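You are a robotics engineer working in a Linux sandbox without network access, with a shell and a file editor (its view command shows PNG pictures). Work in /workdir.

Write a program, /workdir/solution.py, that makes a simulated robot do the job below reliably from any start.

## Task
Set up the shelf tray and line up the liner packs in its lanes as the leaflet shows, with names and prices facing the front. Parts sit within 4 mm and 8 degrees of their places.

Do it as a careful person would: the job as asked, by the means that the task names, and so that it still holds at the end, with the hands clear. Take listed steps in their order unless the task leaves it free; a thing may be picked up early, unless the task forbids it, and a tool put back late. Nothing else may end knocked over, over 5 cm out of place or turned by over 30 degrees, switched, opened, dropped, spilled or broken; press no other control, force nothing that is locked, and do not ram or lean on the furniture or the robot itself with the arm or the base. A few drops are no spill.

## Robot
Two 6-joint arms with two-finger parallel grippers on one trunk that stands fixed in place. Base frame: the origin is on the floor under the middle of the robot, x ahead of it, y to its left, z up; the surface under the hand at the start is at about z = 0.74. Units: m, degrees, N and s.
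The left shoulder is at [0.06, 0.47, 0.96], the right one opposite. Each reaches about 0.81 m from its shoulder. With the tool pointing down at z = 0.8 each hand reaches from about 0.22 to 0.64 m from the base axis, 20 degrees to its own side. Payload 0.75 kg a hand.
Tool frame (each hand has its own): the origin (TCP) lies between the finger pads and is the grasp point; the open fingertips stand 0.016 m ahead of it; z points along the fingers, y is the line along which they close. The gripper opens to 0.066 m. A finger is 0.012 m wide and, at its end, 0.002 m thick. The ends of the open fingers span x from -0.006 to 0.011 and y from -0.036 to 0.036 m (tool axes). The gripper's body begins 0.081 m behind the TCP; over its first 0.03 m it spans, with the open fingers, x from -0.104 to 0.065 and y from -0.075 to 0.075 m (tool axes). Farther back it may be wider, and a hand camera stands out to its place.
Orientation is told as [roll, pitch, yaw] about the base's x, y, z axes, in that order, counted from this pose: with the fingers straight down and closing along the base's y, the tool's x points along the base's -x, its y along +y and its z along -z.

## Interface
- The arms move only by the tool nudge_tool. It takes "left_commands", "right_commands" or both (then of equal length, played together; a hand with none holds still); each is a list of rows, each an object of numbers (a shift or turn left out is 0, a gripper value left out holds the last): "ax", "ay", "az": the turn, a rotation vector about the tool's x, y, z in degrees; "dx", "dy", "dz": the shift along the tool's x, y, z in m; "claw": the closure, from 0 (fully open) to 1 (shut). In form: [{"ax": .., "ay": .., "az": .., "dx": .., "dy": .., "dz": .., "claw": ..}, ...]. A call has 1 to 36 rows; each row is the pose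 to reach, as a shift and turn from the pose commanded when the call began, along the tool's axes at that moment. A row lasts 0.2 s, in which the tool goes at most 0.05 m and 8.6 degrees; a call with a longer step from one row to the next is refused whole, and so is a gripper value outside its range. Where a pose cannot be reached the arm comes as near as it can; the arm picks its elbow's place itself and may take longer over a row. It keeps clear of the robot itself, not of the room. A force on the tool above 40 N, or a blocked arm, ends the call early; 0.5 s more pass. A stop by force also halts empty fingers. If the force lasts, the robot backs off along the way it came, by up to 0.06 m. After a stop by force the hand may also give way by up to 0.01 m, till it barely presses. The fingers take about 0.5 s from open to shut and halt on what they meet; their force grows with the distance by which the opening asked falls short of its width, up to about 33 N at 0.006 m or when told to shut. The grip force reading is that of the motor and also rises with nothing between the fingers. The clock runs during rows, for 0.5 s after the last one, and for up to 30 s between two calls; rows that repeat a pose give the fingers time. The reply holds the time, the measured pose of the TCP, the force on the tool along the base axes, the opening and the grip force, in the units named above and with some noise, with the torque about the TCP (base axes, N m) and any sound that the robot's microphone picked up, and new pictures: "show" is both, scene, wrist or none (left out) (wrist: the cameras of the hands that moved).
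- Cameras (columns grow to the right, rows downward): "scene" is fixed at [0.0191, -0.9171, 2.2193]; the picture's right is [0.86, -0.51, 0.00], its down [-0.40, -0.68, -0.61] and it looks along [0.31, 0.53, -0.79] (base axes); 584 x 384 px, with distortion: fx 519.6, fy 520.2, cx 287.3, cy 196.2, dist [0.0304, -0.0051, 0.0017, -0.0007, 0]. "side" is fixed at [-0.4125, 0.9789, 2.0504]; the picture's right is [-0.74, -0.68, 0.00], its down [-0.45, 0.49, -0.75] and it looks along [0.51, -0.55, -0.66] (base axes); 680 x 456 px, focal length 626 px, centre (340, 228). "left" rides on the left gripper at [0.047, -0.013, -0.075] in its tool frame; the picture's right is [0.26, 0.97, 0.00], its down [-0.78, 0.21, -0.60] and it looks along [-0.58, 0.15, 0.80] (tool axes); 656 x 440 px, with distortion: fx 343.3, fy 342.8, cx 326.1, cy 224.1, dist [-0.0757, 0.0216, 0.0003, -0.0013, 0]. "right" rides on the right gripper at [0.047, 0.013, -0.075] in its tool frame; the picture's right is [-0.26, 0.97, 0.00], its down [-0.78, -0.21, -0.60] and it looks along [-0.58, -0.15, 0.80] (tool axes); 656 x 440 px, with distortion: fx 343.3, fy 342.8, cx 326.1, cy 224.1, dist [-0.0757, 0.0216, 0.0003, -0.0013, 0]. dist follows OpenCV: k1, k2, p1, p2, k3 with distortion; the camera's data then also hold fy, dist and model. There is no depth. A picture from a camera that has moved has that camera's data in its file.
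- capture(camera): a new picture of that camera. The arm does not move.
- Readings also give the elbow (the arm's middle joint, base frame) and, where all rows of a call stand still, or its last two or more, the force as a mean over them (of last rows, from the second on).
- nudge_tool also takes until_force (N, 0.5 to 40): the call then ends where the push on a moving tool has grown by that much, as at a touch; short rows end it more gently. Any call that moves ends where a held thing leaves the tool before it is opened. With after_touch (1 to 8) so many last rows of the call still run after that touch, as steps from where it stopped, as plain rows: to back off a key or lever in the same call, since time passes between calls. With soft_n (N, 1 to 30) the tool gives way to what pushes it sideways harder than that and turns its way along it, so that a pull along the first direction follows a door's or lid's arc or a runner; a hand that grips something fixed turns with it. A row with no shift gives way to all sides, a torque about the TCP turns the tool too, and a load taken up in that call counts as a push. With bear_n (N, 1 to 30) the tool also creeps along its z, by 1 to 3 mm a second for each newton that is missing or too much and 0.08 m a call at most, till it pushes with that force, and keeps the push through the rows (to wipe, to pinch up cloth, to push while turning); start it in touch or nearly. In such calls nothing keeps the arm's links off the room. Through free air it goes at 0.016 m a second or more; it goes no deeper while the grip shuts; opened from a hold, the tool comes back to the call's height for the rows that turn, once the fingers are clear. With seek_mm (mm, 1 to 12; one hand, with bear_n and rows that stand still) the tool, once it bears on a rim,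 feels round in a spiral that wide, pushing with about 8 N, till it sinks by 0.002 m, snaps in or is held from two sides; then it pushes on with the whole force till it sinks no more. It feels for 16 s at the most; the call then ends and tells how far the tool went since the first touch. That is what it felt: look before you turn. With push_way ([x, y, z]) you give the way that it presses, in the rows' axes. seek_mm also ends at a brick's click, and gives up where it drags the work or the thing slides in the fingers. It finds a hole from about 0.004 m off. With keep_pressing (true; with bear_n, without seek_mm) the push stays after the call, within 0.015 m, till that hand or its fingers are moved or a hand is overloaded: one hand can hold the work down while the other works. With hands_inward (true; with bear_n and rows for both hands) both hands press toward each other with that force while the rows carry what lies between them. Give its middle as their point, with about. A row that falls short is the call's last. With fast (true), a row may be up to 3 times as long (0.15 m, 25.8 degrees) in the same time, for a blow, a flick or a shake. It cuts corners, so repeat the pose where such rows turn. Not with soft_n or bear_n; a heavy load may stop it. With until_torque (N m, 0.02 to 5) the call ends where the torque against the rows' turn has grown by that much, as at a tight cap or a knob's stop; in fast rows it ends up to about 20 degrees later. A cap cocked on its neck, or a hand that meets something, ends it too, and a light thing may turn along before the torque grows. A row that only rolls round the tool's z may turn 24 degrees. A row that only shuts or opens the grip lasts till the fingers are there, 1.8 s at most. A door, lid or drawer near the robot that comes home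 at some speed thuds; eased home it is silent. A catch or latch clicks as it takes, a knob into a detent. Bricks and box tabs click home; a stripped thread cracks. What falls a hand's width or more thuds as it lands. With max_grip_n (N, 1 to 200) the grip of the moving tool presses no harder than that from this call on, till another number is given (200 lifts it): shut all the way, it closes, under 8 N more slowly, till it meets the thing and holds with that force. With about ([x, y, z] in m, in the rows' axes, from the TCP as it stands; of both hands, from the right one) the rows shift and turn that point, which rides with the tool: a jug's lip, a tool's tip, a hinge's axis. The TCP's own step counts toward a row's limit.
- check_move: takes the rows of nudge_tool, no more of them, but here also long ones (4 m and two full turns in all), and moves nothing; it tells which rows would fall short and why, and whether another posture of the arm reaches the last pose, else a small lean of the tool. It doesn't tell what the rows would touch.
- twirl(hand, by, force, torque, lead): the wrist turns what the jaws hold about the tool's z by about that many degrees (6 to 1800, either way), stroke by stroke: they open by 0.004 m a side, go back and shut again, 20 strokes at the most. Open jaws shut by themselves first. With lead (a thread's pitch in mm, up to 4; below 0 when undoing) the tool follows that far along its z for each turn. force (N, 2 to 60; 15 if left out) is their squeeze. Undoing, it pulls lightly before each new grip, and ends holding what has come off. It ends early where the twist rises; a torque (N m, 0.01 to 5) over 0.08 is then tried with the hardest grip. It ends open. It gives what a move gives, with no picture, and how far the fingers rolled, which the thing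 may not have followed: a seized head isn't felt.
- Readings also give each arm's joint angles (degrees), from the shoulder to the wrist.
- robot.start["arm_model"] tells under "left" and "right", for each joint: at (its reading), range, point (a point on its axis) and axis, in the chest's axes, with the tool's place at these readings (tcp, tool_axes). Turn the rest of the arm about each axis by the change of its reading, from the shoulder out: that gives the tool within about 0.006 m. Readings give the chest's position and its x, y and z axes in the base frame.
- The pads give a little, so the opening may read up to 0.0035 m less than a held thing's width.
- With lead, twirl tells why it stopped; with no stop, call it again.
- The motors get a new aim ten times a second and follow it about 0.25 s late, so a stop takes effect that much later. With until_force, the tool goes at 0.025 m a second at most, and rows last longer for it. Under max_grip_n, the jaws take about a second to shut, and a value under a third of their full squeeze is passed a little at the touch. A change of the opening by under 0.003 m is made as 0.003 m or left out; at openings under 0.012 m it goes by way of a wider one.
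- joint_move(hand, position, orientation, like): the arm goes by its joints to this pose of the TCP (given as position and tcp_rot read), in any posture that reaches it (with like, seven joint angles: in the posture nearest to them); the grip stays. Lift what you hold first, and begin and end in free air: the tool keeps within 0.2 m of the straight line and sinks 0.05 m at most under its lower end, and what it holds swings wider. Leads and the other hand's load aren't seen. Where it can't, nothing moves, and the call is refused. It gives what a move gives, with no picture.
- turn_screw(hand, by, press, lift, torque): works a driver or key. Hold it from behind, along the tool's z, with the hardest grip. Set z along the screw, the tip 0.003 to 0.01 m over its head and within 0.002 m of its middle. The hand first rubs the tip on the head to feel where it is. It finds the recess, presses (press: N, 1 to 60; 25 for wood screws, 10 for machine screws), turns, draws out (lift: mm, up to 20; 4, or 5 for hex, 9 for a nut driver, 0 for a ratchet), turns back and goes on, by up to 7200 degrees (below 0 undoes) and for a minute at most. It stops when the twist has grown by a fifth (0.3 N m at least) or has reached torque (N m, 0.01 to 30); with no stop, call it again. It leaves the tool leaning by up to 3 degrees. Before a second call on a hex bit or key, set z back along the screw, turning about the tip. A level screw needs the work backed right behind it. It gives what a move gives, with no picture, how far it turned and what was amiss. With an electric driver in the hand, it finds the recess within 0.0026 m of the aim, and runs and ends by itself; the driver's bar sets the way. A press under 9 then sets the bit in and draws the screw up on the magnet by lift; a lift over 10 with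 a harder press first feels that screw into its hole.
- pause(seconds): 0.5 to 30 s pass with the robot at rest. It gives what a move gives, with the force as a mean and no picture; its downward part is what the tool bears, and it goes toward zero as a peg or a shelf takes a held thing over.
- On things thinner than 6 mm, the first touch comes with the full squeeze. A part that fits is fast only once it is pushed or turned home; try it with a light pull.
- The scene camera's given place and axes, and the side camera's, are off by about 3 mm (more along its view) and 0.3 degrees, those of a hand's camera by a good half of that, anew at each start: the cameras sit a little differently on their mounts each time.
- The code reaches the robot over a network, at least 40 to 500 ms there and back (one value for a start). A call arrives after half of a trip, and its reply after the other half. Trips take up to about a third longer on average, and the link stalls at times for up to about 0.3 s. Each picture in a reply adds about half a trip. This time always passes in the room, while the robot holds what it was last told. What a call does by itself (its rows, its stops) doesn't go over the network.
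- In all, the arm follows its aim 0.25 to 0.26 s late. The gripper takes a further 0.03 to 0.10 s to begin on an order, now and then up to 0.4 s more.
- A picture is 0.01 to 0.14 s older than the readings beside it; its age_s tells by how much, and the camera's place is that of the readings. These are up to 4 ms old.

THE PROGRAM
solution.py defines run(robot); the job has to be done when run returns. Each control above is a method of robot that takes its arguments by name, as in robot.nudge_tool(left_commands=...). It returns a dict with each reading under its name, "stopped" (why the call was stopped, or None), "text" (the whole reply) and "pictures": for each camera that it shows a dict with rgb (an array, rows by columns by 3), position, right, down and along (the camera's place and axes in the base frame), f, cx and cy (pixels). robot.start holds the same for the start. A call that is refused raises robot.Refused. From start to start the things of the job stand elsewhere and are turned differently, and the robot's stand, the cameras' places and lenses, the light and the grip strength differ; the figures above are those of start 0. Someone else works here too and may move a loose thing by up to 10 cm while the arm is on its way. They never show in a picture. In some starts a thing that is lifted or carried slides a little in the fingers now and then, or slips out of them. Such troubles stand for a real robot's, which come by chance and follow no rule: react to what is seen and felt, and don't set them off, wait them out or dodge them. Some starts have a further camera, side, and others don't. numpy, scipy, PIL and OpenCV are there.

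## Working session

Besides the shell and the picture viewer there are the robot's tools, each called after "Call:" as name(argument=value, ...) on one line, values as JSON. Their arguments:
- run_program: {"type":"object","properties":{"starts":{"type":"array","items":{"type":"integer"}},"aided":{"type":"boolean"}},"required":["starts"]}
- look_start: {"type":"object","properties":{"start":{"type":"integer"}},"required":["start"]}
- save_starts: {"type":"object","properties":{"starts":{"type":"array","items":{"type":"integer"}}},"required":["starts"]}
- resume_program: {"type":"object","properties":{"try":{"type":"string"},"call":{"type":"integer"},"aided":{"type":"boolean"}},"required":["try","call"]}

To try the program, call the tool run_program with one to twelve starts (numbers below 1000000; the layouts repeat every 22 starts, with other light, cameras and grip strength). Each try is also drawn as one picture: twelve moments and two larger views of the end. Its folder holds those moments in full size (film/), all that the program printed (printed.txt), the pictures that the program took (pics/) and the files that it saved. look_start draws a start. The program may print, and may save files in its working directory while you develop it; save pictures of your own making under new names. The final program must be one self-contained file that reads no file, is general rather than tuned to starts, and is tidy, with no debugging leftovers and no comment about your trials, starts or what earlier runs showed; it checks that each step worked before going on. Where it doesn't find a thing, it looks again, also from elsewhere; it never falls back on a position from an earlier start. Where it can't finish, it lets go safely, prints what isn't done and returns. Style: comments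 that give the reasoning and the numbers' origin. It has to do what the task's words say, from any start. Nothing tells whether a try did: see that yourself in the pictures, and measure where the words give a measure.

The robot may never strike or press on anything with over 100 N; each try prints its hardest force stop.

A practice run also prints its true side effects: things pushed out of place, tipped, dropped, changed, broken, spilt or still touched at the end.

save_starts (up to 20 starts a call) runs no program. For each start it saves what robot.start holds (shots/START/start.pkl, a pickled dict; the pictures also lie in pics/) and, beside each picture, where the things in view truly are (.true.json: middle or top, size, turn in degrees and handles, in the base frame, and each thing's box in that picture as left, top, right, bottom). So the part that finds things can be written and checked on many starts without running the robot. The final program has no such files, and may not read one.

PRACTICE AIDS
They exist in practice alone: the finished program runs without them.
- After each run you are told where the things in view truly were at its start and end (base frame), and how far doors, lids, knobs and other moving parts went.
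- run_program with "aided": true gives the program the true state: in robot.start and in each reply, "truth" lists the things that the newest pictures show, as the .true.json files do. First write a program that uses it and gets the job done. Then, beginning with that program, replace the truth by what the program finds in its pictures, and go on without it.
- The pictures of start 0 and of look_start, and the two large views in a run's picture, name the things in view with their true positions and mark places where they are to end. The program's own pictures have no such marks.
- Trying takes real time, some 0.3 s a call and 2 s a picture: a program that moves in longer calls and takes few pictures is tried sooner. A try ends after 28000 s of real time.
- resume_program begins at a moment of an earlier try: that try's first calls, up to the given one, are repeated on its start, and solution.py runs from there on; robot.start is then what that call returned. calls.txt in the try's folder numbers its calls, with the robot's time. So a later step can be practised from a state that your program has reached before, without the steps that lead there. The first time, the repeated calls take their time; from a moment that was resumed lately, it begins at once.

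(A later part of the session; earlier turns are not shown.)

Call:
run_program(starts=[174,175,176,177,178,179,180,181,182,183,184,185])

```text
start 174: the program ran to its end; ended at 1772 s after 771 calls; force stops 0; side effects: none; picture: runs/062_start174/film.png
truly, at the start (base frame, m): lane divider middle [0.588, -0.11, 0.769], turned -90.0 degrees; lane divider middle [0.588, -0.16, 0.769], turned -90.0 degrees; lane divider middle [0.588, -0.21, 0.769], turned -90.0 degrees; tall back plate middle [0.588, -0.264, 0.783], turned 0.0 degrees; low front fence middle [0.588, -0.32, 0.767], turned 0.0 degrees; plain liner pack middle [0.658, 0.425, 0.778], turned -86.0 degrees; plain liner pack middle [0.658, 0.215, 0.778], turned -86.0 degrees; plain liner pack middle [0.553, 0.32, 0.778], turned -90.0 degrees; plain liner pack middle [0.448, 0.32, 0.778], turned -93.0 degrees; price ticket middle [0.418, -0.26, 0.766], turned -90.0 degrees; rose liner pack middle [0.658, 0.32, 0.778], turned -96.0 degrees; rose liner pack middle [0.553, 0.425, 0.778], turned -92.0 degrees; rose liner pack middle [0.553, 0.215, 0.778], turned -91.0 degrees; rose liner pack middle [0.448, 0.215, 0.778], turned -96.0 degrees; price ticket middle [0.418, -0.15, 0.766], turned -90.0 degrees; security tag middle [0.248, -0.64, 0.75], turned -110.0 degrees
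truly, at the end (base frame, m): lane divider middle [0.557, 0.138, 0.775], turned -90.0 degrees; lane divider middle [0.556, 0.051, 0.775], turned -90.0 degrees; lane divider middle [0.556, -0.038, 0.775], turned -90.0 degrees; tall back plate middle [0.687, 0.049, 0.789], turned 90.0 degrees; low front fence middle [0.429, 0.049, 0.773], turned 90.0 degrees; plain liner pack middle [0.527, 0.094, 0.784], turned -89.0 degrees; plain liner pack middle [0.469, 0.093, 0.784], turned -90.0 degrees; plain liner pack middle [0.645, 0.093, 0.784], turned -89.0 degrees; plain liner pack middle [0.586, 0.093, 0.784], turned -89.0 degrees; price ticket middle [0.413, 0.095, 0.772], turned -90.0 degrees; rose liner pack middle [0.47, 0.006, 0.784], turned -90.0 degrees; rose liner pack middle [0.529, 0.006, 0.784], turned -90.0 degrees; rose liner pack middle [0.647, 0.005, 0.784], turned -90.0 degrees; rose liner pack middle [0.588, 0.005, 0.784], turned -90.0 degrees; price ticket middle [0.413, 0.006, 0.772], turned -90.0 degrees; security tag middle [0.248, -0.64, 0.75], turned -110.0 degrees
All parts are in their places.

start 175: the program ran to its end; ended at 1779 s after 753 calls; force stops 0; side effects: none; picture: runs/062_start175/film.png
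truly, at the start (base frame, m): lane divider middle [0.588, -0.11, 0.769], turned -90.0 degrees; lane divider middle [0.588, -0.16, 0.769], turned -90.0 degrees; lane divider middle [0.588, -0.21, 0.769], turned -90.0 degrees; tall back plate middle [0.588, -0.264, 0.783], turned 0.0 degrees; low front fence middle [0.588, -0.32, 0.767], turned 0.0 degrees; plain liner pack middle [0.658, 0.425, 0.778], turned -86.0 degrees; plain liner pack middle [0.658, 0.215, 0.778], turned -86.0 degrees; plain liner pack middle [0.553, 0.32, 0.778], turned -90.0 degrees; plain liner pack middle [0.448, 0.32, 0.778], turned -93.0 degrees; price ticket middle [0.418, -0.26, 0.766], turned -90.0 degrees; rose liner pack middle [0.658, 0.32, 0.778], turned -96.0 degrees; rose liner pack middle [0.553, 0.425, 0.778], turned -92.0 degrees; rose liner pack middle [0.553, 0.215, 0.778], turned -91.0 degrees; rose liner pack middle [0.448, 0.215, 0.778], turned -96.0 degrees; price ticket middle [0.418, -0.15, 0.766], turned -90.0 degrees; shelf tray middle [0.55, 0.05, 0.757], turned -90.0 degrees
truly, at the end (base frame, m): lane divider middle [0.556, 0.138, 0.775], turned 90.0 degrees; lane divider middle [0.556, 0.049, 0.775], turned -90.0 degrees; lane divider middle [0.556, -0.039, 0.775], turned -90.0 degrees; tall back plate middle [0.686, 0.05, 0.789], turned 90.0 degrees; low front fence middle [0.429, 0.049, 0.773], turned 90.0 degrees; plain liner pack middle [0.526, 0.091, 0.784], turned -90.0 degrees; plain liner pack middle [0.468, 0.092, 0.784], turned -89.0 degrees; plain liner pack middle [0.644, 0.091, 0.784], turned -89.0 degrees; plain liner pack middle [0.585, 0.092, 0.784], turned -89.0 degrees; price ticket middle [0.413, 0.093, 0.772], turned -90.0 degrees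; rose liner pack middle [0.469, 0.006, 0.784], turned -90.0 degrees; rose liner pack middle [0.588, 0.003, 0.784], turned -90.0 degrees; rose liner pack middle [0.644, 0.004, 0.784], turned -90.0 degrees; rose liner pack middle [0.526, 0.004, 0.784], turned -90.0 degrees; price ticket middle [0.413, 0.005, 0.772], turned -90.0 degrees; security tag middle [0.248, -0.64, 0.75], turned -110.0 degrees
All parts are in their places.

start 176: the program ran to its end; ended at 2039 s after 810 calls; force stops 0; side effects: none; picture: runs/062_start176/film.png
truly, at the start (base frame, m): lane divider middle [0.588, -0.11, 0.769], turned -90.0 degrees; lane divider middle [0.588, -0.16, 0.769], turned -90.0 degrees; lane divider middle [0.588, -0.21, 0.769], turned -90.0 degrees; tall back plate middle [0.588, -0.264, 0.783], turned 0.0 degrees; low front fence middle [0.588, -0.32, 0.767], turned 0.0 degrees; plain liner pack middle [0.641, 0.423, 0.778], turned -109.0 degrees; plain liner pack middle [0.658, 0.215, 0.778], turned -86.0 degrees; plain liner pack middle [0.553, 0.32, 0.778], turned -90.0 degrees; plain liner pack middle [0.434, 0.328, 0.778], turned 33.0 degrees; price ticket middle [0.418, -0.26, 0.766], turned -90.0 degrees; rose liner pack middle [0.658, 0.32, 0.778], turned -96.0 degrees; rose liner pack middle [0.553, 0.425, 0.778], turned -92.0 degrees; rose liner pack middle [0.553, 0.215, 0.778], turned -91.0 degrees; rose liner pack middle [0.448, 0.215, 0.778], turned -96.0 degrees; price ticket middle [0.418, -0.15, 0.766], turned -90.0 degrees; shelf tray middle [0.55, 0.05, 0.757], turned -90.0 degrees
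truly, at the end (base frame, m): lane divider middle [0.557, 0.046, 0.775], turned -91.0 degrees; lane divider middle [0.559, 0.134, 0.775], turned -91.0 degrees; lane divider middle [0.555, -0.042, 0.775], turned -91.0 degrees; tall back plate middle [0.687, 0.045, 0.789], turned 89.0 degrees; low front fence middle [0.429, 0.047, 0.773], turned 89.0 degrees; plain liner pack middle [0.528, 0.09, 0.784], turned -90.0 degrees; plain liner pack middle [0.469, 0.092, 0.784], turned -90.0 degrees; plain liner pack middle [0.586, 0.09, 0.784], turned -90.0 degrees; plain liner pack middle [0.646, 0.089, 0.784], turned -91.0 degrees; price ticket middle [0.414, 0.091, 0.772], turned -91.0 degrees; rose liner pack middle [0.468, 0.003, 0.784], turned -90.0 degrees; rose liner pack middle [0.644, 0.0, 0.784], turned -90.0 degrees; rose liner pack middle [0.526, 0.002, 0.784], turned -91.0 degrees; rose liner pack middle [0.587, 0.001, 0.784], turned -91.0 degrees; price ticket middle [0.413, 0.004, 0.772], turned -91.0 degrees; security tag middle [0.248, -0.64, 0.75], turned -110.0 degrees
All parts are in their places.

start 177: the program ran to its end; ended at 2119 s after 848 calls; force stops 0; side effects: none; picture: runs/062_start177/film.png
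truly, at the start (base frame, m): lane divider middle [0.588, -0.16, 0.769], turned -90.0 degrees; lane divider middle [0.588, -0.21, 0.769], turned -90.0 degrees; lane divider middle [0.588, -0.26, 0.769], turned -90.0 degrees; tall back plate middle [0.588, -0.314, 0.783], turned 0.0 degrees; low front fence middle [0.588, -0.37, 0.767], turned 0.0 degrees; plain liner pack middle [0.656, 0.391, 0.778], turned 136.0 degrees; plain liner pack middle [0.658, 0.165, 0.778], turned -86.0 degrees; plain liner pack middle [0.561, 0.28, 0.778], turned 83.0 degrees; plain liner pack middle [0.448, 0.27, 0.778], turned -93.0 degrees; price ticket middle [0.418, -0.31, 0.766], turned -90.0 degrees; rose liner pack middle [0.658, 0.27, 0.778], turned -96.0 degrees; rose liner pack middle [0.569, 0.384, 0.778], turned 87.0 degrees; rose liner pack middle [0.553, 0.165, 0.778], turned -91.0 degrees; rose liner pack middle [0.448, 0.165, 0.778], turned -96.0 degrees; price ticket middle [0.418, -0.2, 0.766], turned -90.0 degrees; shelf tray middle [0.55, 0.0, 0.757], turned -90.0 degrees
truly, at the end (base frame, m): lane divider middle [0.555, 0.09, 0.775], turned -90.0 degrees; lane divider middle [0.555, 0.002, 0.775], turned -90.0 degrees; lane divider middle [0.554, -0.086, 0.775], turned -90.0 degrees; tall back plate middle [0.684, 0.002, 0.789], turned 90.0 degrees; low front fence middle [0.427, 0.001, 0.773], turned 90.0 degrees; plain liner pack middle [0.525, 0.045, 0.784], turned -90.0 degrees; plain liner pack middle [0.466, 0.047, 0.784], turned -89.0 degrees; plain liner pack middle [0.585, 0.044, 0.784], turned -90.0 degrees; plain liner pack middle [0.643, 0.045, 0.784], turned -89.0 degrees; price ticket middle [0.411, 0.045, 0.772], turned -90.0 degrees;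 rose liner pack middle [0.466, -0.042, 0.784], turned -90.0 degrees; rose liner pack middle [0.643, -0.044, 0.784], turned -90.0 degrees; rose liner pack middle [0.526, -0.044, 0.784], turned -90.0 degrees; rose liner pack middle [0.584, -0.044, 0.784], turned -90.0 degrees; price ticket middle [0.411, -0.043, 0.772], turned -90.0 degrees; security tag middle [0.248, -0.69, 0.75], turned -110.0 degrees
All parts are in their places.

start 178: the program ran to its end; ended at 1919 s after 792 calls; force stops 0; side effects: none; picture: runs/062_start178/film.png
truly, at the start (base frame, m): lane divider middle [0.588, -0.16, 0.769], turned -90.0 degrees; lane divider middle [0.588, -0.21, 0.769], turned -90.0 degrees; lane divider middle [0.588, -0.26, 0.769], turned -90.0 degrees; tall back plate middle [0.588, -0.313, 0.783], turned 0.0 degrees; low front fence middle [0.588, -0.37, 0.767], turned 0.0 degrees; plain liner pack middle [0.658, 0.375, 0.778], turned -86.0 degrees; plain liner pack middle [0.666, 0.16, 0.778], turned -168.0 degrees; plain liner pack middle [0.557, 0.26, 0.778], turned 127.0 degrees; plain liner pack middle [0.461, 0.273, 0.778], turned -119.0 degrees; price ticket middle [0.418, -0.31, 0.766], turned -90.0 degrees; rose liner pack middle [0.658, 0.27, 0.778], turned -96.0 degrees; rose liner pack middle [0.57, 0.392, 0.778], turned 134.0 degrees; rose liner pack middle [0.553, 0.165, 0.778], turned -91.0 degrees; rose liner pack middle [0.448, 0.165, 0.778], turned -96.0 degrees; price ticket middle [0.418, -0.2, 0.766], turned -90.0 degrees; shelf tray middle [0.55, 0.0, 0.757], turned -90.0 degrees
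truly, at the end (base frame, m): lane divider middle [0.556, 0.088, 0.775], turned -90.0 degrees; lane divider middle [0.556, 0.001, 0.775], turned -90.0 degrees; lane divider middle [0.557, -0.087, 0.775], turned -90.0 degrees; tall back plate middle [0.686, 0.001, 0.789], turned 90.0 degrees; low front fence middle [0.429, 0.0, 0.773], turned 90.0 degrees; plain liner pack middle [0.527, 0.044, 0.784], turned -90.0 degrees; plain liner pack middle [0.468, 0.045, 0.784], turned -89.0 degrees; plain liner pack middle [0.586, 0.044, 0.784], turned -89.0 degrees; plain liner pack middle [0.645, 0.042, 0.784], turned -90.0 degrees; price ticket middle [0.413, 0.045, 0.772], turned -90.0 degrees; rose liner pack middle [0.469, -0.043, 0.784], turned -89.0 degrees; rose liner pack middle [0.527, -0.044, 0.784], turned -89.0 degrees; rose liner pack middle [0.586, -0.045, 0.784], turned -90.0 degrees; rose liner pack middle [0.645, -0.044, 0.784], turned -90.0 degrees; price ticket middle [0.413, -0.043, 0.772], turned -90.0 degrees; security tag middle [0.248, -0.69, 0.75], turned -110.0 degrees
All parts are in their places.

start 179: the program ran to its end; ended at 2345 s after 939 calls; force stops 0; side effects: none; picture: runs/062_start179/film.png
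truly, at the start (base frame, m): lane divider middle [0.588, -0.16, 0.769], turned -90.0 degrees; lane divider middle [0.588, -0.21, 0.769], turned -90.0 degrees; lane divider middle [0.588, -0.26, 0.769], turned -90.0 degrees; tall back plate middle [0.588, -0.313, 0.783], turned 0.0 degrees; low front fence middle [0.588, -0.37, 0.767], turned 0.0 degrees; plain liner pack middle [0.658, 0.375, 0.778], turned -86.0 degrees; plain liner pack middle [0.658, 0.165, 0.778], turned -86.0 degrees; plain liner pack middle [0.553, 0.27, 0.778], turned -90.0 degrees; plain liner pack middle [0.448, 0.27, 0.778], turned -93.0 degrees; price ticket middle [0.418, -0.31, 0.766], turned -90.0 degrees; rose liner pack middle [0.658, 0.27, 0.778], turned -96.0 degrees; rose liner pack middle [0.553, 0.375, 0.778], turned -92.0 degrees; rose liner pack middle [0.552, 0.145, 0.778], turned 173.0 degrees; rose liner pack middle [0.448, 0.165, 0.778], turned -96.0 degrees; price ticket middle [0.418, -0.2, 0.766], turned -90.0 degrees; shelf tray middle [0.55, 0.0, 0.757], turned -90.0 degrees
truly, at the end (base frame, m): lane divider middle [0.558, 0.089, 0.775], turned -90.0 degrees; lane divider middle [0.558, 0.0, 0.775], turned -90.0 degrees; lane divider middle [0.557, -0.088, 0.775], turned -90.0 degrees; tall back plate middle [0.687, 0.0, 0.789], turned 90.0 degrees; low front fence middle [0.43, -0.001, 0.773], turned 90.0 degrees; plain liner pack middle [0.529, 0.045, 0.784], turned -90.0 degrees; plain liner pack middle [0.47, 0.045, 0.784], turned -90.0 degrees; plain liner pack middle [0.586, 0.044, 0.784], turned -90.0 degrees; plain liner pack middle [0.649, 0.043, 0.784], turned -90.0 degrees; price ticket middle [0.414, 0.045, 0.772], turned -90.0 degrees; rose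 liner pack middle [0.529, -0.044, 0.784], turned -90.0 degrees; rose liner pack middle [0.647, -0.045, 0.784], turned -91.0 degrees; rose liner pack middle [0.469, -0.045, 0.784], turned -90.0 degrees; rose liner pack middle [0.588, -0.044, 0.784], turned -90.0 degrees; price ticket middle [0.415, -0.043, 0.772], turned -90.0 degrees; security tag middle [0.248, -0.69, 0.75], turned -110.0 degrees
All parts are in their places.

start 180: the program ran to its end; ended at 1947 s after 847 calls; force stops 0; side effects: none; picture: runs/062_start180/film.png
truly, at the start (base frame, m): lane divider middle [0.588, -0.11, 0.769], turned -90.0 degrees; lane divider middle [0.588, -0.16, 0.769], turned -90.0 degrees; lane divider middle [0.588, -0.21, 0.769], turned -90.0 degrees; tall back plate middle [0.588, -0.264, 0.783], turned 0.0 degrees; low front fence middle [0.588, -0.32, 0.767], turned 0.0 degrees; plain liner pack middle [0.658, 0.425, 0.778], turned -86.0 degrees; plain liner pack middle [0.632, 0.226, 0.778], turned -176.0 degrees; plain liner pack middle [0.568, 0.319, 0.778], turned -156.0 degrees; plain liner pack middle [0.434, 0.328, 0.778], turned -120.0 degrees; price ticket middle [0.418, -0.26, 0.766], turned -90.0 degrees; rose liner pack middle [0.658, 0.32, 0.778], turned -96.0 degrees; rose liner pack middle [0.542, 0.444, 0.778], turned -37.0 degrees; rose liner pack middle [0.553, 0.215, 0.778], turned -91.0 degrees; rose liner pack middle [0.448, 0.215, 0.778], turned -96.0 degrees; price ticket middle [0.418, -0.15, 0.766], turned -90.0 degrees; security tag middle [0.248, -0.64, 0.75], turned -110.0 degrees
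truly, at the end (base frame, m): lane divider middle [0.56, 0.137, 0.775], turned -90.0 degrees; lane divider middle [0.559, 0.049, 0.775], turned -90.0 degrees; lane divider middle [0.557, -0.04, 0.775], turned -90.0 degrees; tall back plate middle [0.688, 0.048, 0.789], turned 90.0 degrees; low front fence middle [0.431, 0.049, 0.773], turned 90.0 degrees; plain liner pack middle [0.471, 0.094, 0.784], turned -90.0 degrees; plain liner pack middle [0.531, 0.094, 0.784], turned -90.0 degrees; plain liner pack middle [0.589, 0.092, 0.784], turned -90.0 degrees; plain liner pack middle [0.649, 0.092, 0.784], turned -90.0 degrees; price ticket middle [0.415, 0.095, 0.772], turned -90.0 degrees; rose liner pack middle [0.469, 0.007, 0.784], turned -90.0 degrees; rose liner pack middle [0.589, 0.003, 0.784], turned -90.0 degrees; rose liner pack middle [0.646, 0.004, 0.784], turned -90.0 degrees; rose liner pack middle [0.528, 0.004, 0.784], turned -90.0 degrees; price ticket middle [0.414, 0.005, 0.772], turned -90.0 degrees; security tag middle [0.248, -0.64, 0.75], turned -110.0 degrees
All parts are in their places.

start 181: the program ran to its end; ended at 1927 s after 817 calls; force stops 0; side effects: none; picture: runs/062_start181/film.png
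truly, at the start (base frame, m): lane divider middle [0.588, -0.11, 0.769], turned -90.0 degrees; lane divider middle [0.588, -0.16, 0.769], turned -90.0 degrees; lane divider middle [0.588, -0.21, 0.769], turned -90.0 degrees; tall back plate middle [0.588, -0.263, 0.783], turned 0.0 degrees; low front fence middle [0.588, -0.32, 0.767], turned 0.0 degrees; plain liner pack middle [0.658, 0.425, 0.778], turned -86.0 degrees; plain liner pack middle [0.64, 0.22, 0.778], turned 49.0 degrees; plain liner pack middle [0.553, 0.329, 0.778], turned -44.0 degrees; plain liner pack middle [0.448, 0.32, 0.778], turned -93.0 degrees; price ticket middle [0.418, -0.26, 0.766], turned -90.0 degrees; rose liner pack middle [0.675, 0.312, 0.778], turned -169.0 degrees; rose liner pack middle [0.553, 0.425, 0.778], turned -92.0 degrees; rose liner pack middle [0.553, 0.215, 0.778], turned -91.0 degrees; rose liner pack middle [0.448, 0.215, 0.778], turned -96.0 degrees; price ticket middle [0.418, -0.15, 0.766], turned -90.0 degrees; shelf tray middle [0.55, 0.05, 0.757], turned -90.0 degrees
truly, at the end (base frame, m): lane divider middle [0.559, 0.14, 0.775], turned 90.0 degrees; lane divider middle [0.56, 0.05, 0.775], turned -90.0 degrees; lane divider middle [0.559, -0.038, 0.775], turned -90.0 degrees; tall back plate middle [0.691, 0.049, 0.789], turned 90.0 degrees; low front fence middle [0.431, 0.051, 0.773], turned 90.0 degrees; plain liner pack middle [0.53, 0.095, 0.784], turned -90.0 degrees; plain liner pack middle [0.471, 0.094, 0.784], turned -90.0 degrees; plain liner pack middle [0.588, 0.093, 0.784], turned -90.0 degrees; plain liner pack middle [0.648, 0.093, 0.784], turned -90.0 degrees; price ticket middle [0.415, 0.095, 0.772], turned -90.0 degrees;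 rose liner pack middle [0.474, 0.006, 0.784], turned -90.0 degrees; rose liner pack middle [0.647, 0.006, 0.784], turned -90.0 degrees; rose liner pack middle [0.529, 0.005, 0.784], turned -90.0 degrees; rose liner pack middle [0.589, 0.004, 0.784], turned -90.0 degrees; price ticket middle [0.415, 0.007, 0.772], turned -90.0 degrees; security tag middle [0.248, -0.64, 0.75], turned -110.0 degrees
All parts are in their places.

start 182: the program ran to its end; ended at 1898 s after 837 calls; force stops 0; side effects: none; picture: runs/062_start182/film.png
truly, at the start (base frame, m): lane divider middle [0.588, -0.11, 0.769], turned -90.0 degrees; lane divider middle [0.588, -0.16, 0.769], turned -90.0 degrees; lane divider middle [0.588, -0.21, 0.769], turned -90.0 degrees; tall back plate middle [0.588, -0.264, 0.783], turned 0.0 degrees; low front fence middle [0.588, -0.32, 0.767], turned 0.0 degrees; plain liner pack middle [0.658, 0.425, 0.778], turned -86.0 degrees; plain liner pack middle [0.658, 0.215, 0.778], turned -86.0 degrees; plain liner pack middle [0.553, 0.32, 0.778], turned -90.0 degrees; plain liner pack middle [0.448, 0.32, 0.778], turned -93.0 degrees; price ticket middle [0.418, -0.26, 0.766], turned -90.0 degrees; rose liner pack middle [0.658, 0.32, 0.778], turned -96.0 degrees; rose liner pack middle [0.553, 0.425, 0.778], turned -92.0 degrees; rose liner pack middle [0.572, 0.226, 0.778], turned -149.0 degrees; rose liner pack middle [0.448, 0.215, 0.778], turned -96.0 degrees; price ticket middle [0.418, -0.15, 0.766], turned -90.0 degrees; shelf tray middle [0.55, 0.05, 0.757], turned -90.0 degrees
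truly, at the end (base frame, m): lane divider middle [0.558, 0.051, 0.775], turned -90.0 degrees; lane divider middle [0.558, -0.039, 0.775], turned -90.0 degrees; lane divider middle [0.558, 0.138, 0.775], turned -90.0 degrees; tall back plate middle [0.688, 0.051, 0.789], turned 90.0 degrees; low front fence middle [0.43, 0.05, 0.773], turned 90.0 degrees; plain liner pack middle [0.529, 0.094, 0.784], turned -90.0 degrees; plain liner pack middle [0.47, 0.095, 0.784], turned -89.0 degrees; plain liner pack middle [0.646, 0.094, 0.784], turned -89.0 degrees; plain liner pack middle [0.586, 0.094, 0.784], turned -89.0 degrees; price ticket middle [0.414, 0.094, 0.772], turned -90.0 degrees; rose liner pack middle [0.47, 0.006, 0.784], turned -90.0 degrees; rose liner pack middle [0.647, 0.006, 0.784], turned -90.0 degrees; rose liner pack middle [0.531, 0.006, 0.784], turned -90.0 degrees; rose liner pack middle [0.586, 0.006, 0.784], turned -90.0 degrees; price ticket middle [0.415, 0.007, 0.772], turned -90.0 degrees; security tag middle [0.248, -0.64, 0.75], turned -110.0 degrees
All parts are in their places.

start 183: the program ran to its end; ended at 2117 s after 859 calls; force stops 0; side effects: none; picture: runs/062_start183/film.png
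truly, at the start (base frame, m): lane divider middle [0.588, -0.11, 0.769], turned -90.0 degrees; lane divider middle [0.588, -0.16, 0.769], turned -90.0 degrees; lane divider middle [0.588, -0.21, 0.769], turned -90.0 degrees; tall back plate middle [0.588, -0.264, 0.783], turned 0.0 degrees; low front fence middle [0.588, -0.32, 0.767], turned 0.0 degrees; plain liner pack middle [0.658, 0.425, 0.778], turned -86.0 degrees; plain liner pack middle [0.645, 0.198, 0.778], turned 9.0 degrees; plain liner pack middle [0.553, 0.32, 0.778], turned -90.0 degrees; plain liner pack middle [0.448, 0.32, 0.778], turned -93.0 degrees; price ticket middle [0.418, -0.26, 0.766], turned -90.0 degrees; rose liner pack middle [0.658, 0.32, 0.778], turned -96.0 degrees; rose liner pack middle [0.55, 0.444, 0.778], turned 5.0 degrees; rose liner pack middle [0.553, 0.215, 0.778], turned -91.0 degrees; rose liner pack middle [0.448, 0.215, 0.778], turned -96.0 degrees; price ticket middle [0.418, -0.15, 0.766], turned -90.0 degrees; shelf tray middle [0.55, 0.05, 0.757], turned -90.0 degrees
truly, at the end (base frame, m): lane divider middle [0.557, 0.049, 0.775], turned -90.0 degrees; lane divider middle [0.556, 0.137, 0.775], turned -90.0 degrees; lane divider middle [0.556, -0.039, 0.775], turned -90.0 degrees; tall back plate middle [0.686, 0.049, 0.789], turned 90.0 degrees; low front fence middle [0.429, 0.048, 0.773], turned 90.0 degrees; plain liner pack middle [0.468, 0.092, 0.784], turned -89.0 degrees; plain liner pack middle [0.527, 0.092, 0.784], turned -89.0 degrees; plain liner pack middle [0.644, 0.092, 0.784], turned -89.0 degrees; plain liner pack middle [0.585, 0.094, 0.784], turned -89.0 degrees; price ticket middle [0.413, 0.093, 0.772], turned -90.0 degrees;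 rose liner pack middle [0.527, 0.007, 0.784], turned -90.0 degrees; rose liner pack middle [0.586, 0.003, 0.784], turned -90.0 degrees; rose liner pack middle [0.646, 0.004, 0.784], turned -90.0 degrees; rose liner pack middle [0.468, 0.005, 0.784], turned -89.0 degrees; price ticket middle [0.413, 0.005, 0.772], turned -90.0 degrees; security tag middle [0.248, -0.64, 0.75], turned -110.0 degrees
All parts are in their places.

start 184: the program ran to its end; ended at 1762 s after 769 calls; force stops 0; side effects: none; picture: runs/062_start184/film.png
truly, at the start (base frame, m): lane divider middle [0.588, -0.11, 0.769], turned -90.0 degrees; lane divider middle [0.588, -0.16, 0.769], turned -90.0 degrees; lane divider middle [0.588, -0.21, 0.769], turned -90.0 degrees; tall back plate middle [0.588, -0.264, 0.783], turned 0.0 degrees; low front fence middle [0.588, -0.32, 0.767], turned 0.0 degrees; plain liner pack middle [0.657, 0.414, 0.778], turned -101.0 degrees; plain liner pack middle [0.658, 0.215, 0.778], turned -86.0 degrees; plain liner pack middle [0.54, 0.328, 0.778], turned 13.0 degrees; plain liner pack middle [0.448, 0.32, 0.778], turned -93.0 degrees; price ticket middle [0.418, -0.26, 0.766], turned -90.0 degrees; rose liner pack middle [0.658, 0.32, 0.778], turned -96.0 degrees; rose liner pack middle [0.553, 0.425, 0.778], turned -92.0 degrees; rose liner pack middle [0.553, 0.215, 0.778], turned -91.0 degrees; rose liner pack middle [0.448, 0.215, 0.778], turned -96.0 degrees; price ticket middle [0.418, -0.15, 0.766], turned -90.0 degrees; shelf tray middle [0.55, 0.05, 0.757], turned -90.0 degrees
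truly, at the end (base frame, m): lane divider middle [0.558, 0.048, 0.775], turned -90.0 degrees; lane divider middle [0.557, -0.038, 0.775], turned -90.0 degrees; lane divider middle [0.559, 0.137, 0.775], turned -90.0 degrees; tall back plate middle [0.687, 0.049, 0.789], turned 90.0 degrees; low front fence middle [0.43, 0.049, 0.773], turned 90.0 degrees; plain liner pack middle [0.53, 0.093, 0.784], turned -90.0 degrees; plain liner pack middle [0.469, 0.094, 0.784], turned -90.0 degrees; plain liner pack middle [0.588, 0.094, 0.784], turned -90.0 degrees; plain liner pack middle [0.646, 0.091, 0.784], turned -90.0 degrees; price ticket middle [0.414, 0.095, 0.772], turned -90.0 degrees; rose liner pack middle [0.469, 0.004, 0.784], turned -90.0 degrees; rose liner pack middle [0.585, 0.004, 0.784], turned -90.0 degrees; rose liner pack middle [0.645, 0.004, 0.784], turned -90.0 degrees; rose liner pack middle [0.529, 0.005, 0.784], turned -90.0 degrees; price ticket middle [0.414, 0.007, 0.772], turned -90.0 degrees; security tag middle [0.248, -0.64, 0.75], turned -110.0 degrees
All parts are in their places.

start 185: the program ran to its end; ended at 1849 s after 763 calls; force stops 0; side effects: none; picture: runs/062_start185/film.png
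truly, at the start (base frame, m): lane divider middle [0.588, -0.11, 0.769], turned -90.0 degrees; lane divider middle [0.588, -0.16, 0.769], turned -90.0 degrees; lane divider middle [0.588, -0.21, 0.769], turned -90.0 degrees; tall back plate middle [0.588, -0.264, 0.783], turned 0.0 degrees; low front fence middle [0.588, -0.32, 0.767], turned 0.0 degrees; plain liner pack middle [0.658, 0.425, 0.778], turned -86.0 degrees; plain liner pack middle [0.633, 0.197, 0.778], turned -174.0 degrees; plain liner pack middle [0.553, 0.32, 0.778], turned -90.0 degrees; plain liner pack middle [0.448, 0.32, 0.778], turned -93.0 degrees; price ticket middle [0.418, -0.26, 0.766], turned -90.0 degrees; rose liner pack middle [0.647, 0.301, 0.778], turned -177.0 degrees; rose liner pack middle [0.553, 0.425, 0.778], turned -92.0 degrees; rose liner pack middle [0.553, 0.215, 0.778], turned -91.0 degrees; rose liner pack middle [0.448, 0.215, 0.778], turned -96.0 degrees; price ticket middle [0.418, -0.15, 0.766], turned -90.0 degrees; security tag middle [0.248, -0.64, 0.75], turned -110.0 degrees
truly, at the end (base frame, m): lane divider middle [0.559, 0.05, 0.775], turned -90.0 degrees; lane divider middle [0.559, -0.038, 0.775], turned -90.0 degrees; lane divider middle [0.56, 0.139, 0.775], turned -90.0 degrees; tall back plate middle [0.689, 0.049, 0.789], turned 90.0 degrees; low front fence middle [0.432, 0.05, 0.773], turned 90.0 degrees; plain liner pack middle [0.53, 0.094, 0.784], turned -89.0 degrees; plain liner pack middle [0.47, 0.094, 0.784], turned -89.0 degrees; plain liner pack middle [0.648, 0.094, 0.784], turned -89.0 degrees; plain liner pack middle [0.587, 0.095, 0.784], turned -89.0 degrees; price ticket middle [0.416, 0.093, 0.772], turned -90.0 degrees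; rose liner pack middle [0.471, 0.006, 0.784], turned -89.0 degrees; rose liner pack middle [0.53, 0.004, 0.784], turned -90.0 degrees; rose liner pack middle [0.59, 0.004, 0.784], turned -90.0 degrees; rose liner pack middle [0.648, 0.005, 0.784], turned -90.0 degrees; price ticket middle [0.416, 0.006, 0.772], turned -90.0 degrees; security tag middle [0.248, -0.64, 0.75], turned -110.0 degrees
All parts are in their places.
```

```bash
cd /workdir && md5sum solution.py old/solution_062.py && ls runs | tail -15 && ls runs/062_start181 && wc -l solution.py
```

```text
8bd8385b0945cbe26c543a766e04bbc3  solution.py
8bd8385b0945cbe26c543a766e04bbc3  old/solution_062.py
060_start173
061_start166
061_start167
062_start174
062_start175
062_start176
062_start177
062_start178
062_start179
062_start180
062_start181
062_start182
062_start183
062_start184
062_start185
calls.txt
film
film.png
pics
printed.txt
solution.py
2114 solution.py
```

View /workdir/runs/062_start181/film.png

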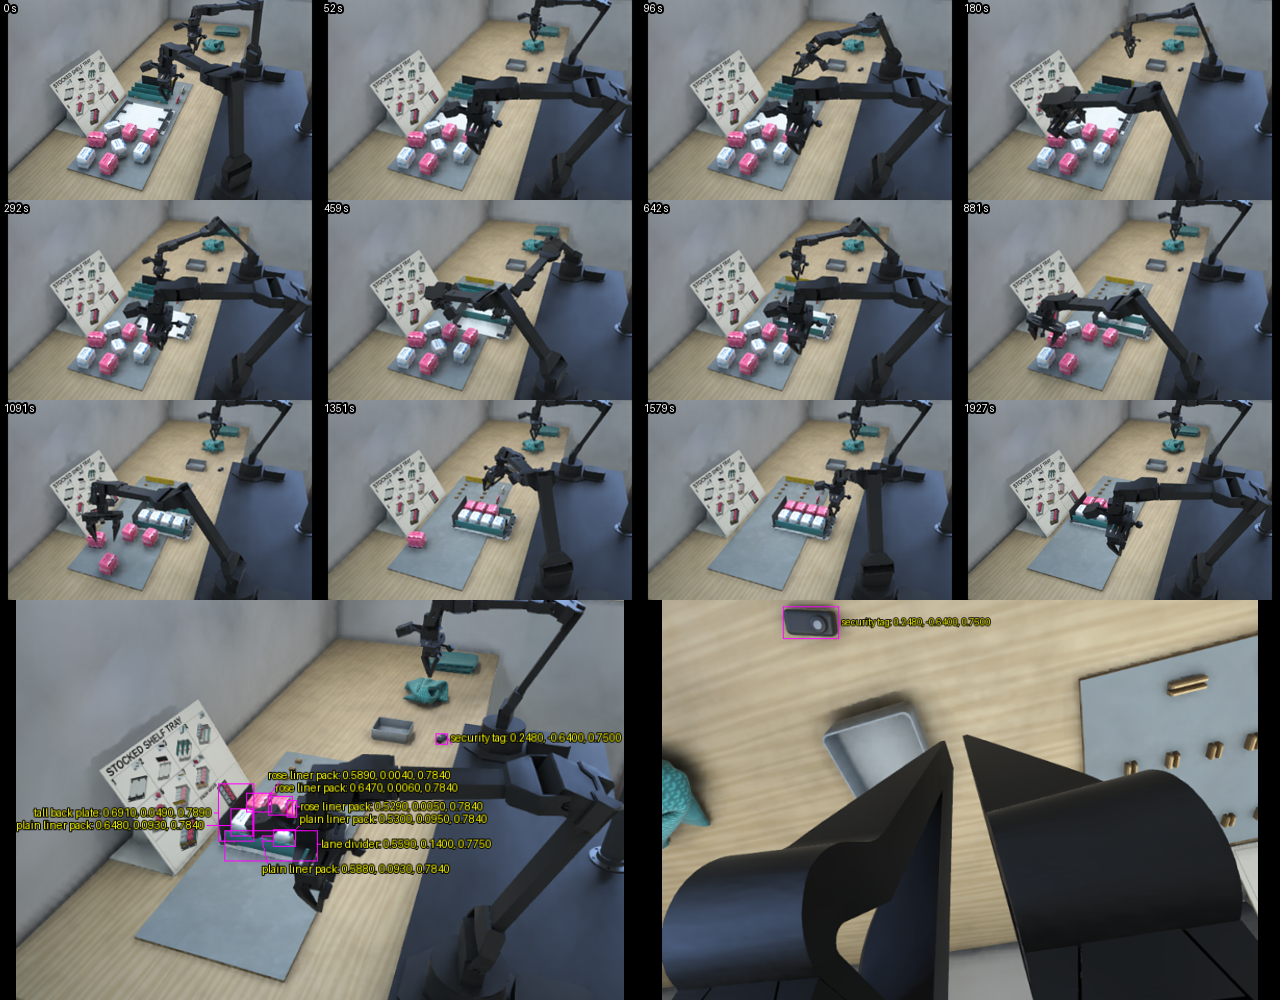

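```bash
cd /workdir && head -30 runs/062_start181/calls.txt; for d in runs/062_*; do echo $d $(wc -l < $d/calls.txt) $(grep -ci -E "left the|slip|thud|leaves" $d/calls.txt) $(cat $d/printed.txt | tail -2); done
```

```text
1 1.8 s joint_move
2 3.6 s joint_move
3 3.8 s capture
4 5.3 s capture
5 11.3 s nudge_tool
6 11.4 s capture
7 17.8 s nudge_tool
8 17.9 s capture
9 24.1 s nudge_tool
10 24.2 s capture
11 27.3 s nudge_tool
12 27.5 s capture
13 32.4 s nudge_tool
14 32.5 s capture
15 35.9 s nudge_tool
16 36.0 s capture
17 40.0 s nudge_tool
18 40.1 s capture
19 45.0 s nudge_tool
20 45.1 s capture
21 51.5 s nudge_tool
22 57.4 s nudge_tool
23 57.5 s capture
24 62.3 s nudge_tool
25 62.4 s capture
26 65.5 s nudge_tool
27 65.7 s capture
28 69.8 s nudge_tool
29 69.9 s capture
30 77.9 s nudge_tool
runs/062_start174 771 0 All parts are in their places.
runs/062_start175 753 0 All parts are in their places.
runs/062_start176 810 0 All parts are in their places.
runs/062_start177 848 0 All parts are in their places.
runs/062_start178 792 0 All parts are in their places.
runs/062_start179 939 0 All parts are in their places.
runs/062_start180 847 0 All parts are in their places.
runs/062_start181 817 0 All parts are in their places.
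runs/062_start182 837 0 All parts are in their places.
runs/062_start183 859 0 All parts are in their places.
runs/062_start184 769 0 All parts are in their places.
runs/062_start185 763 0 All parts are in their places.
```

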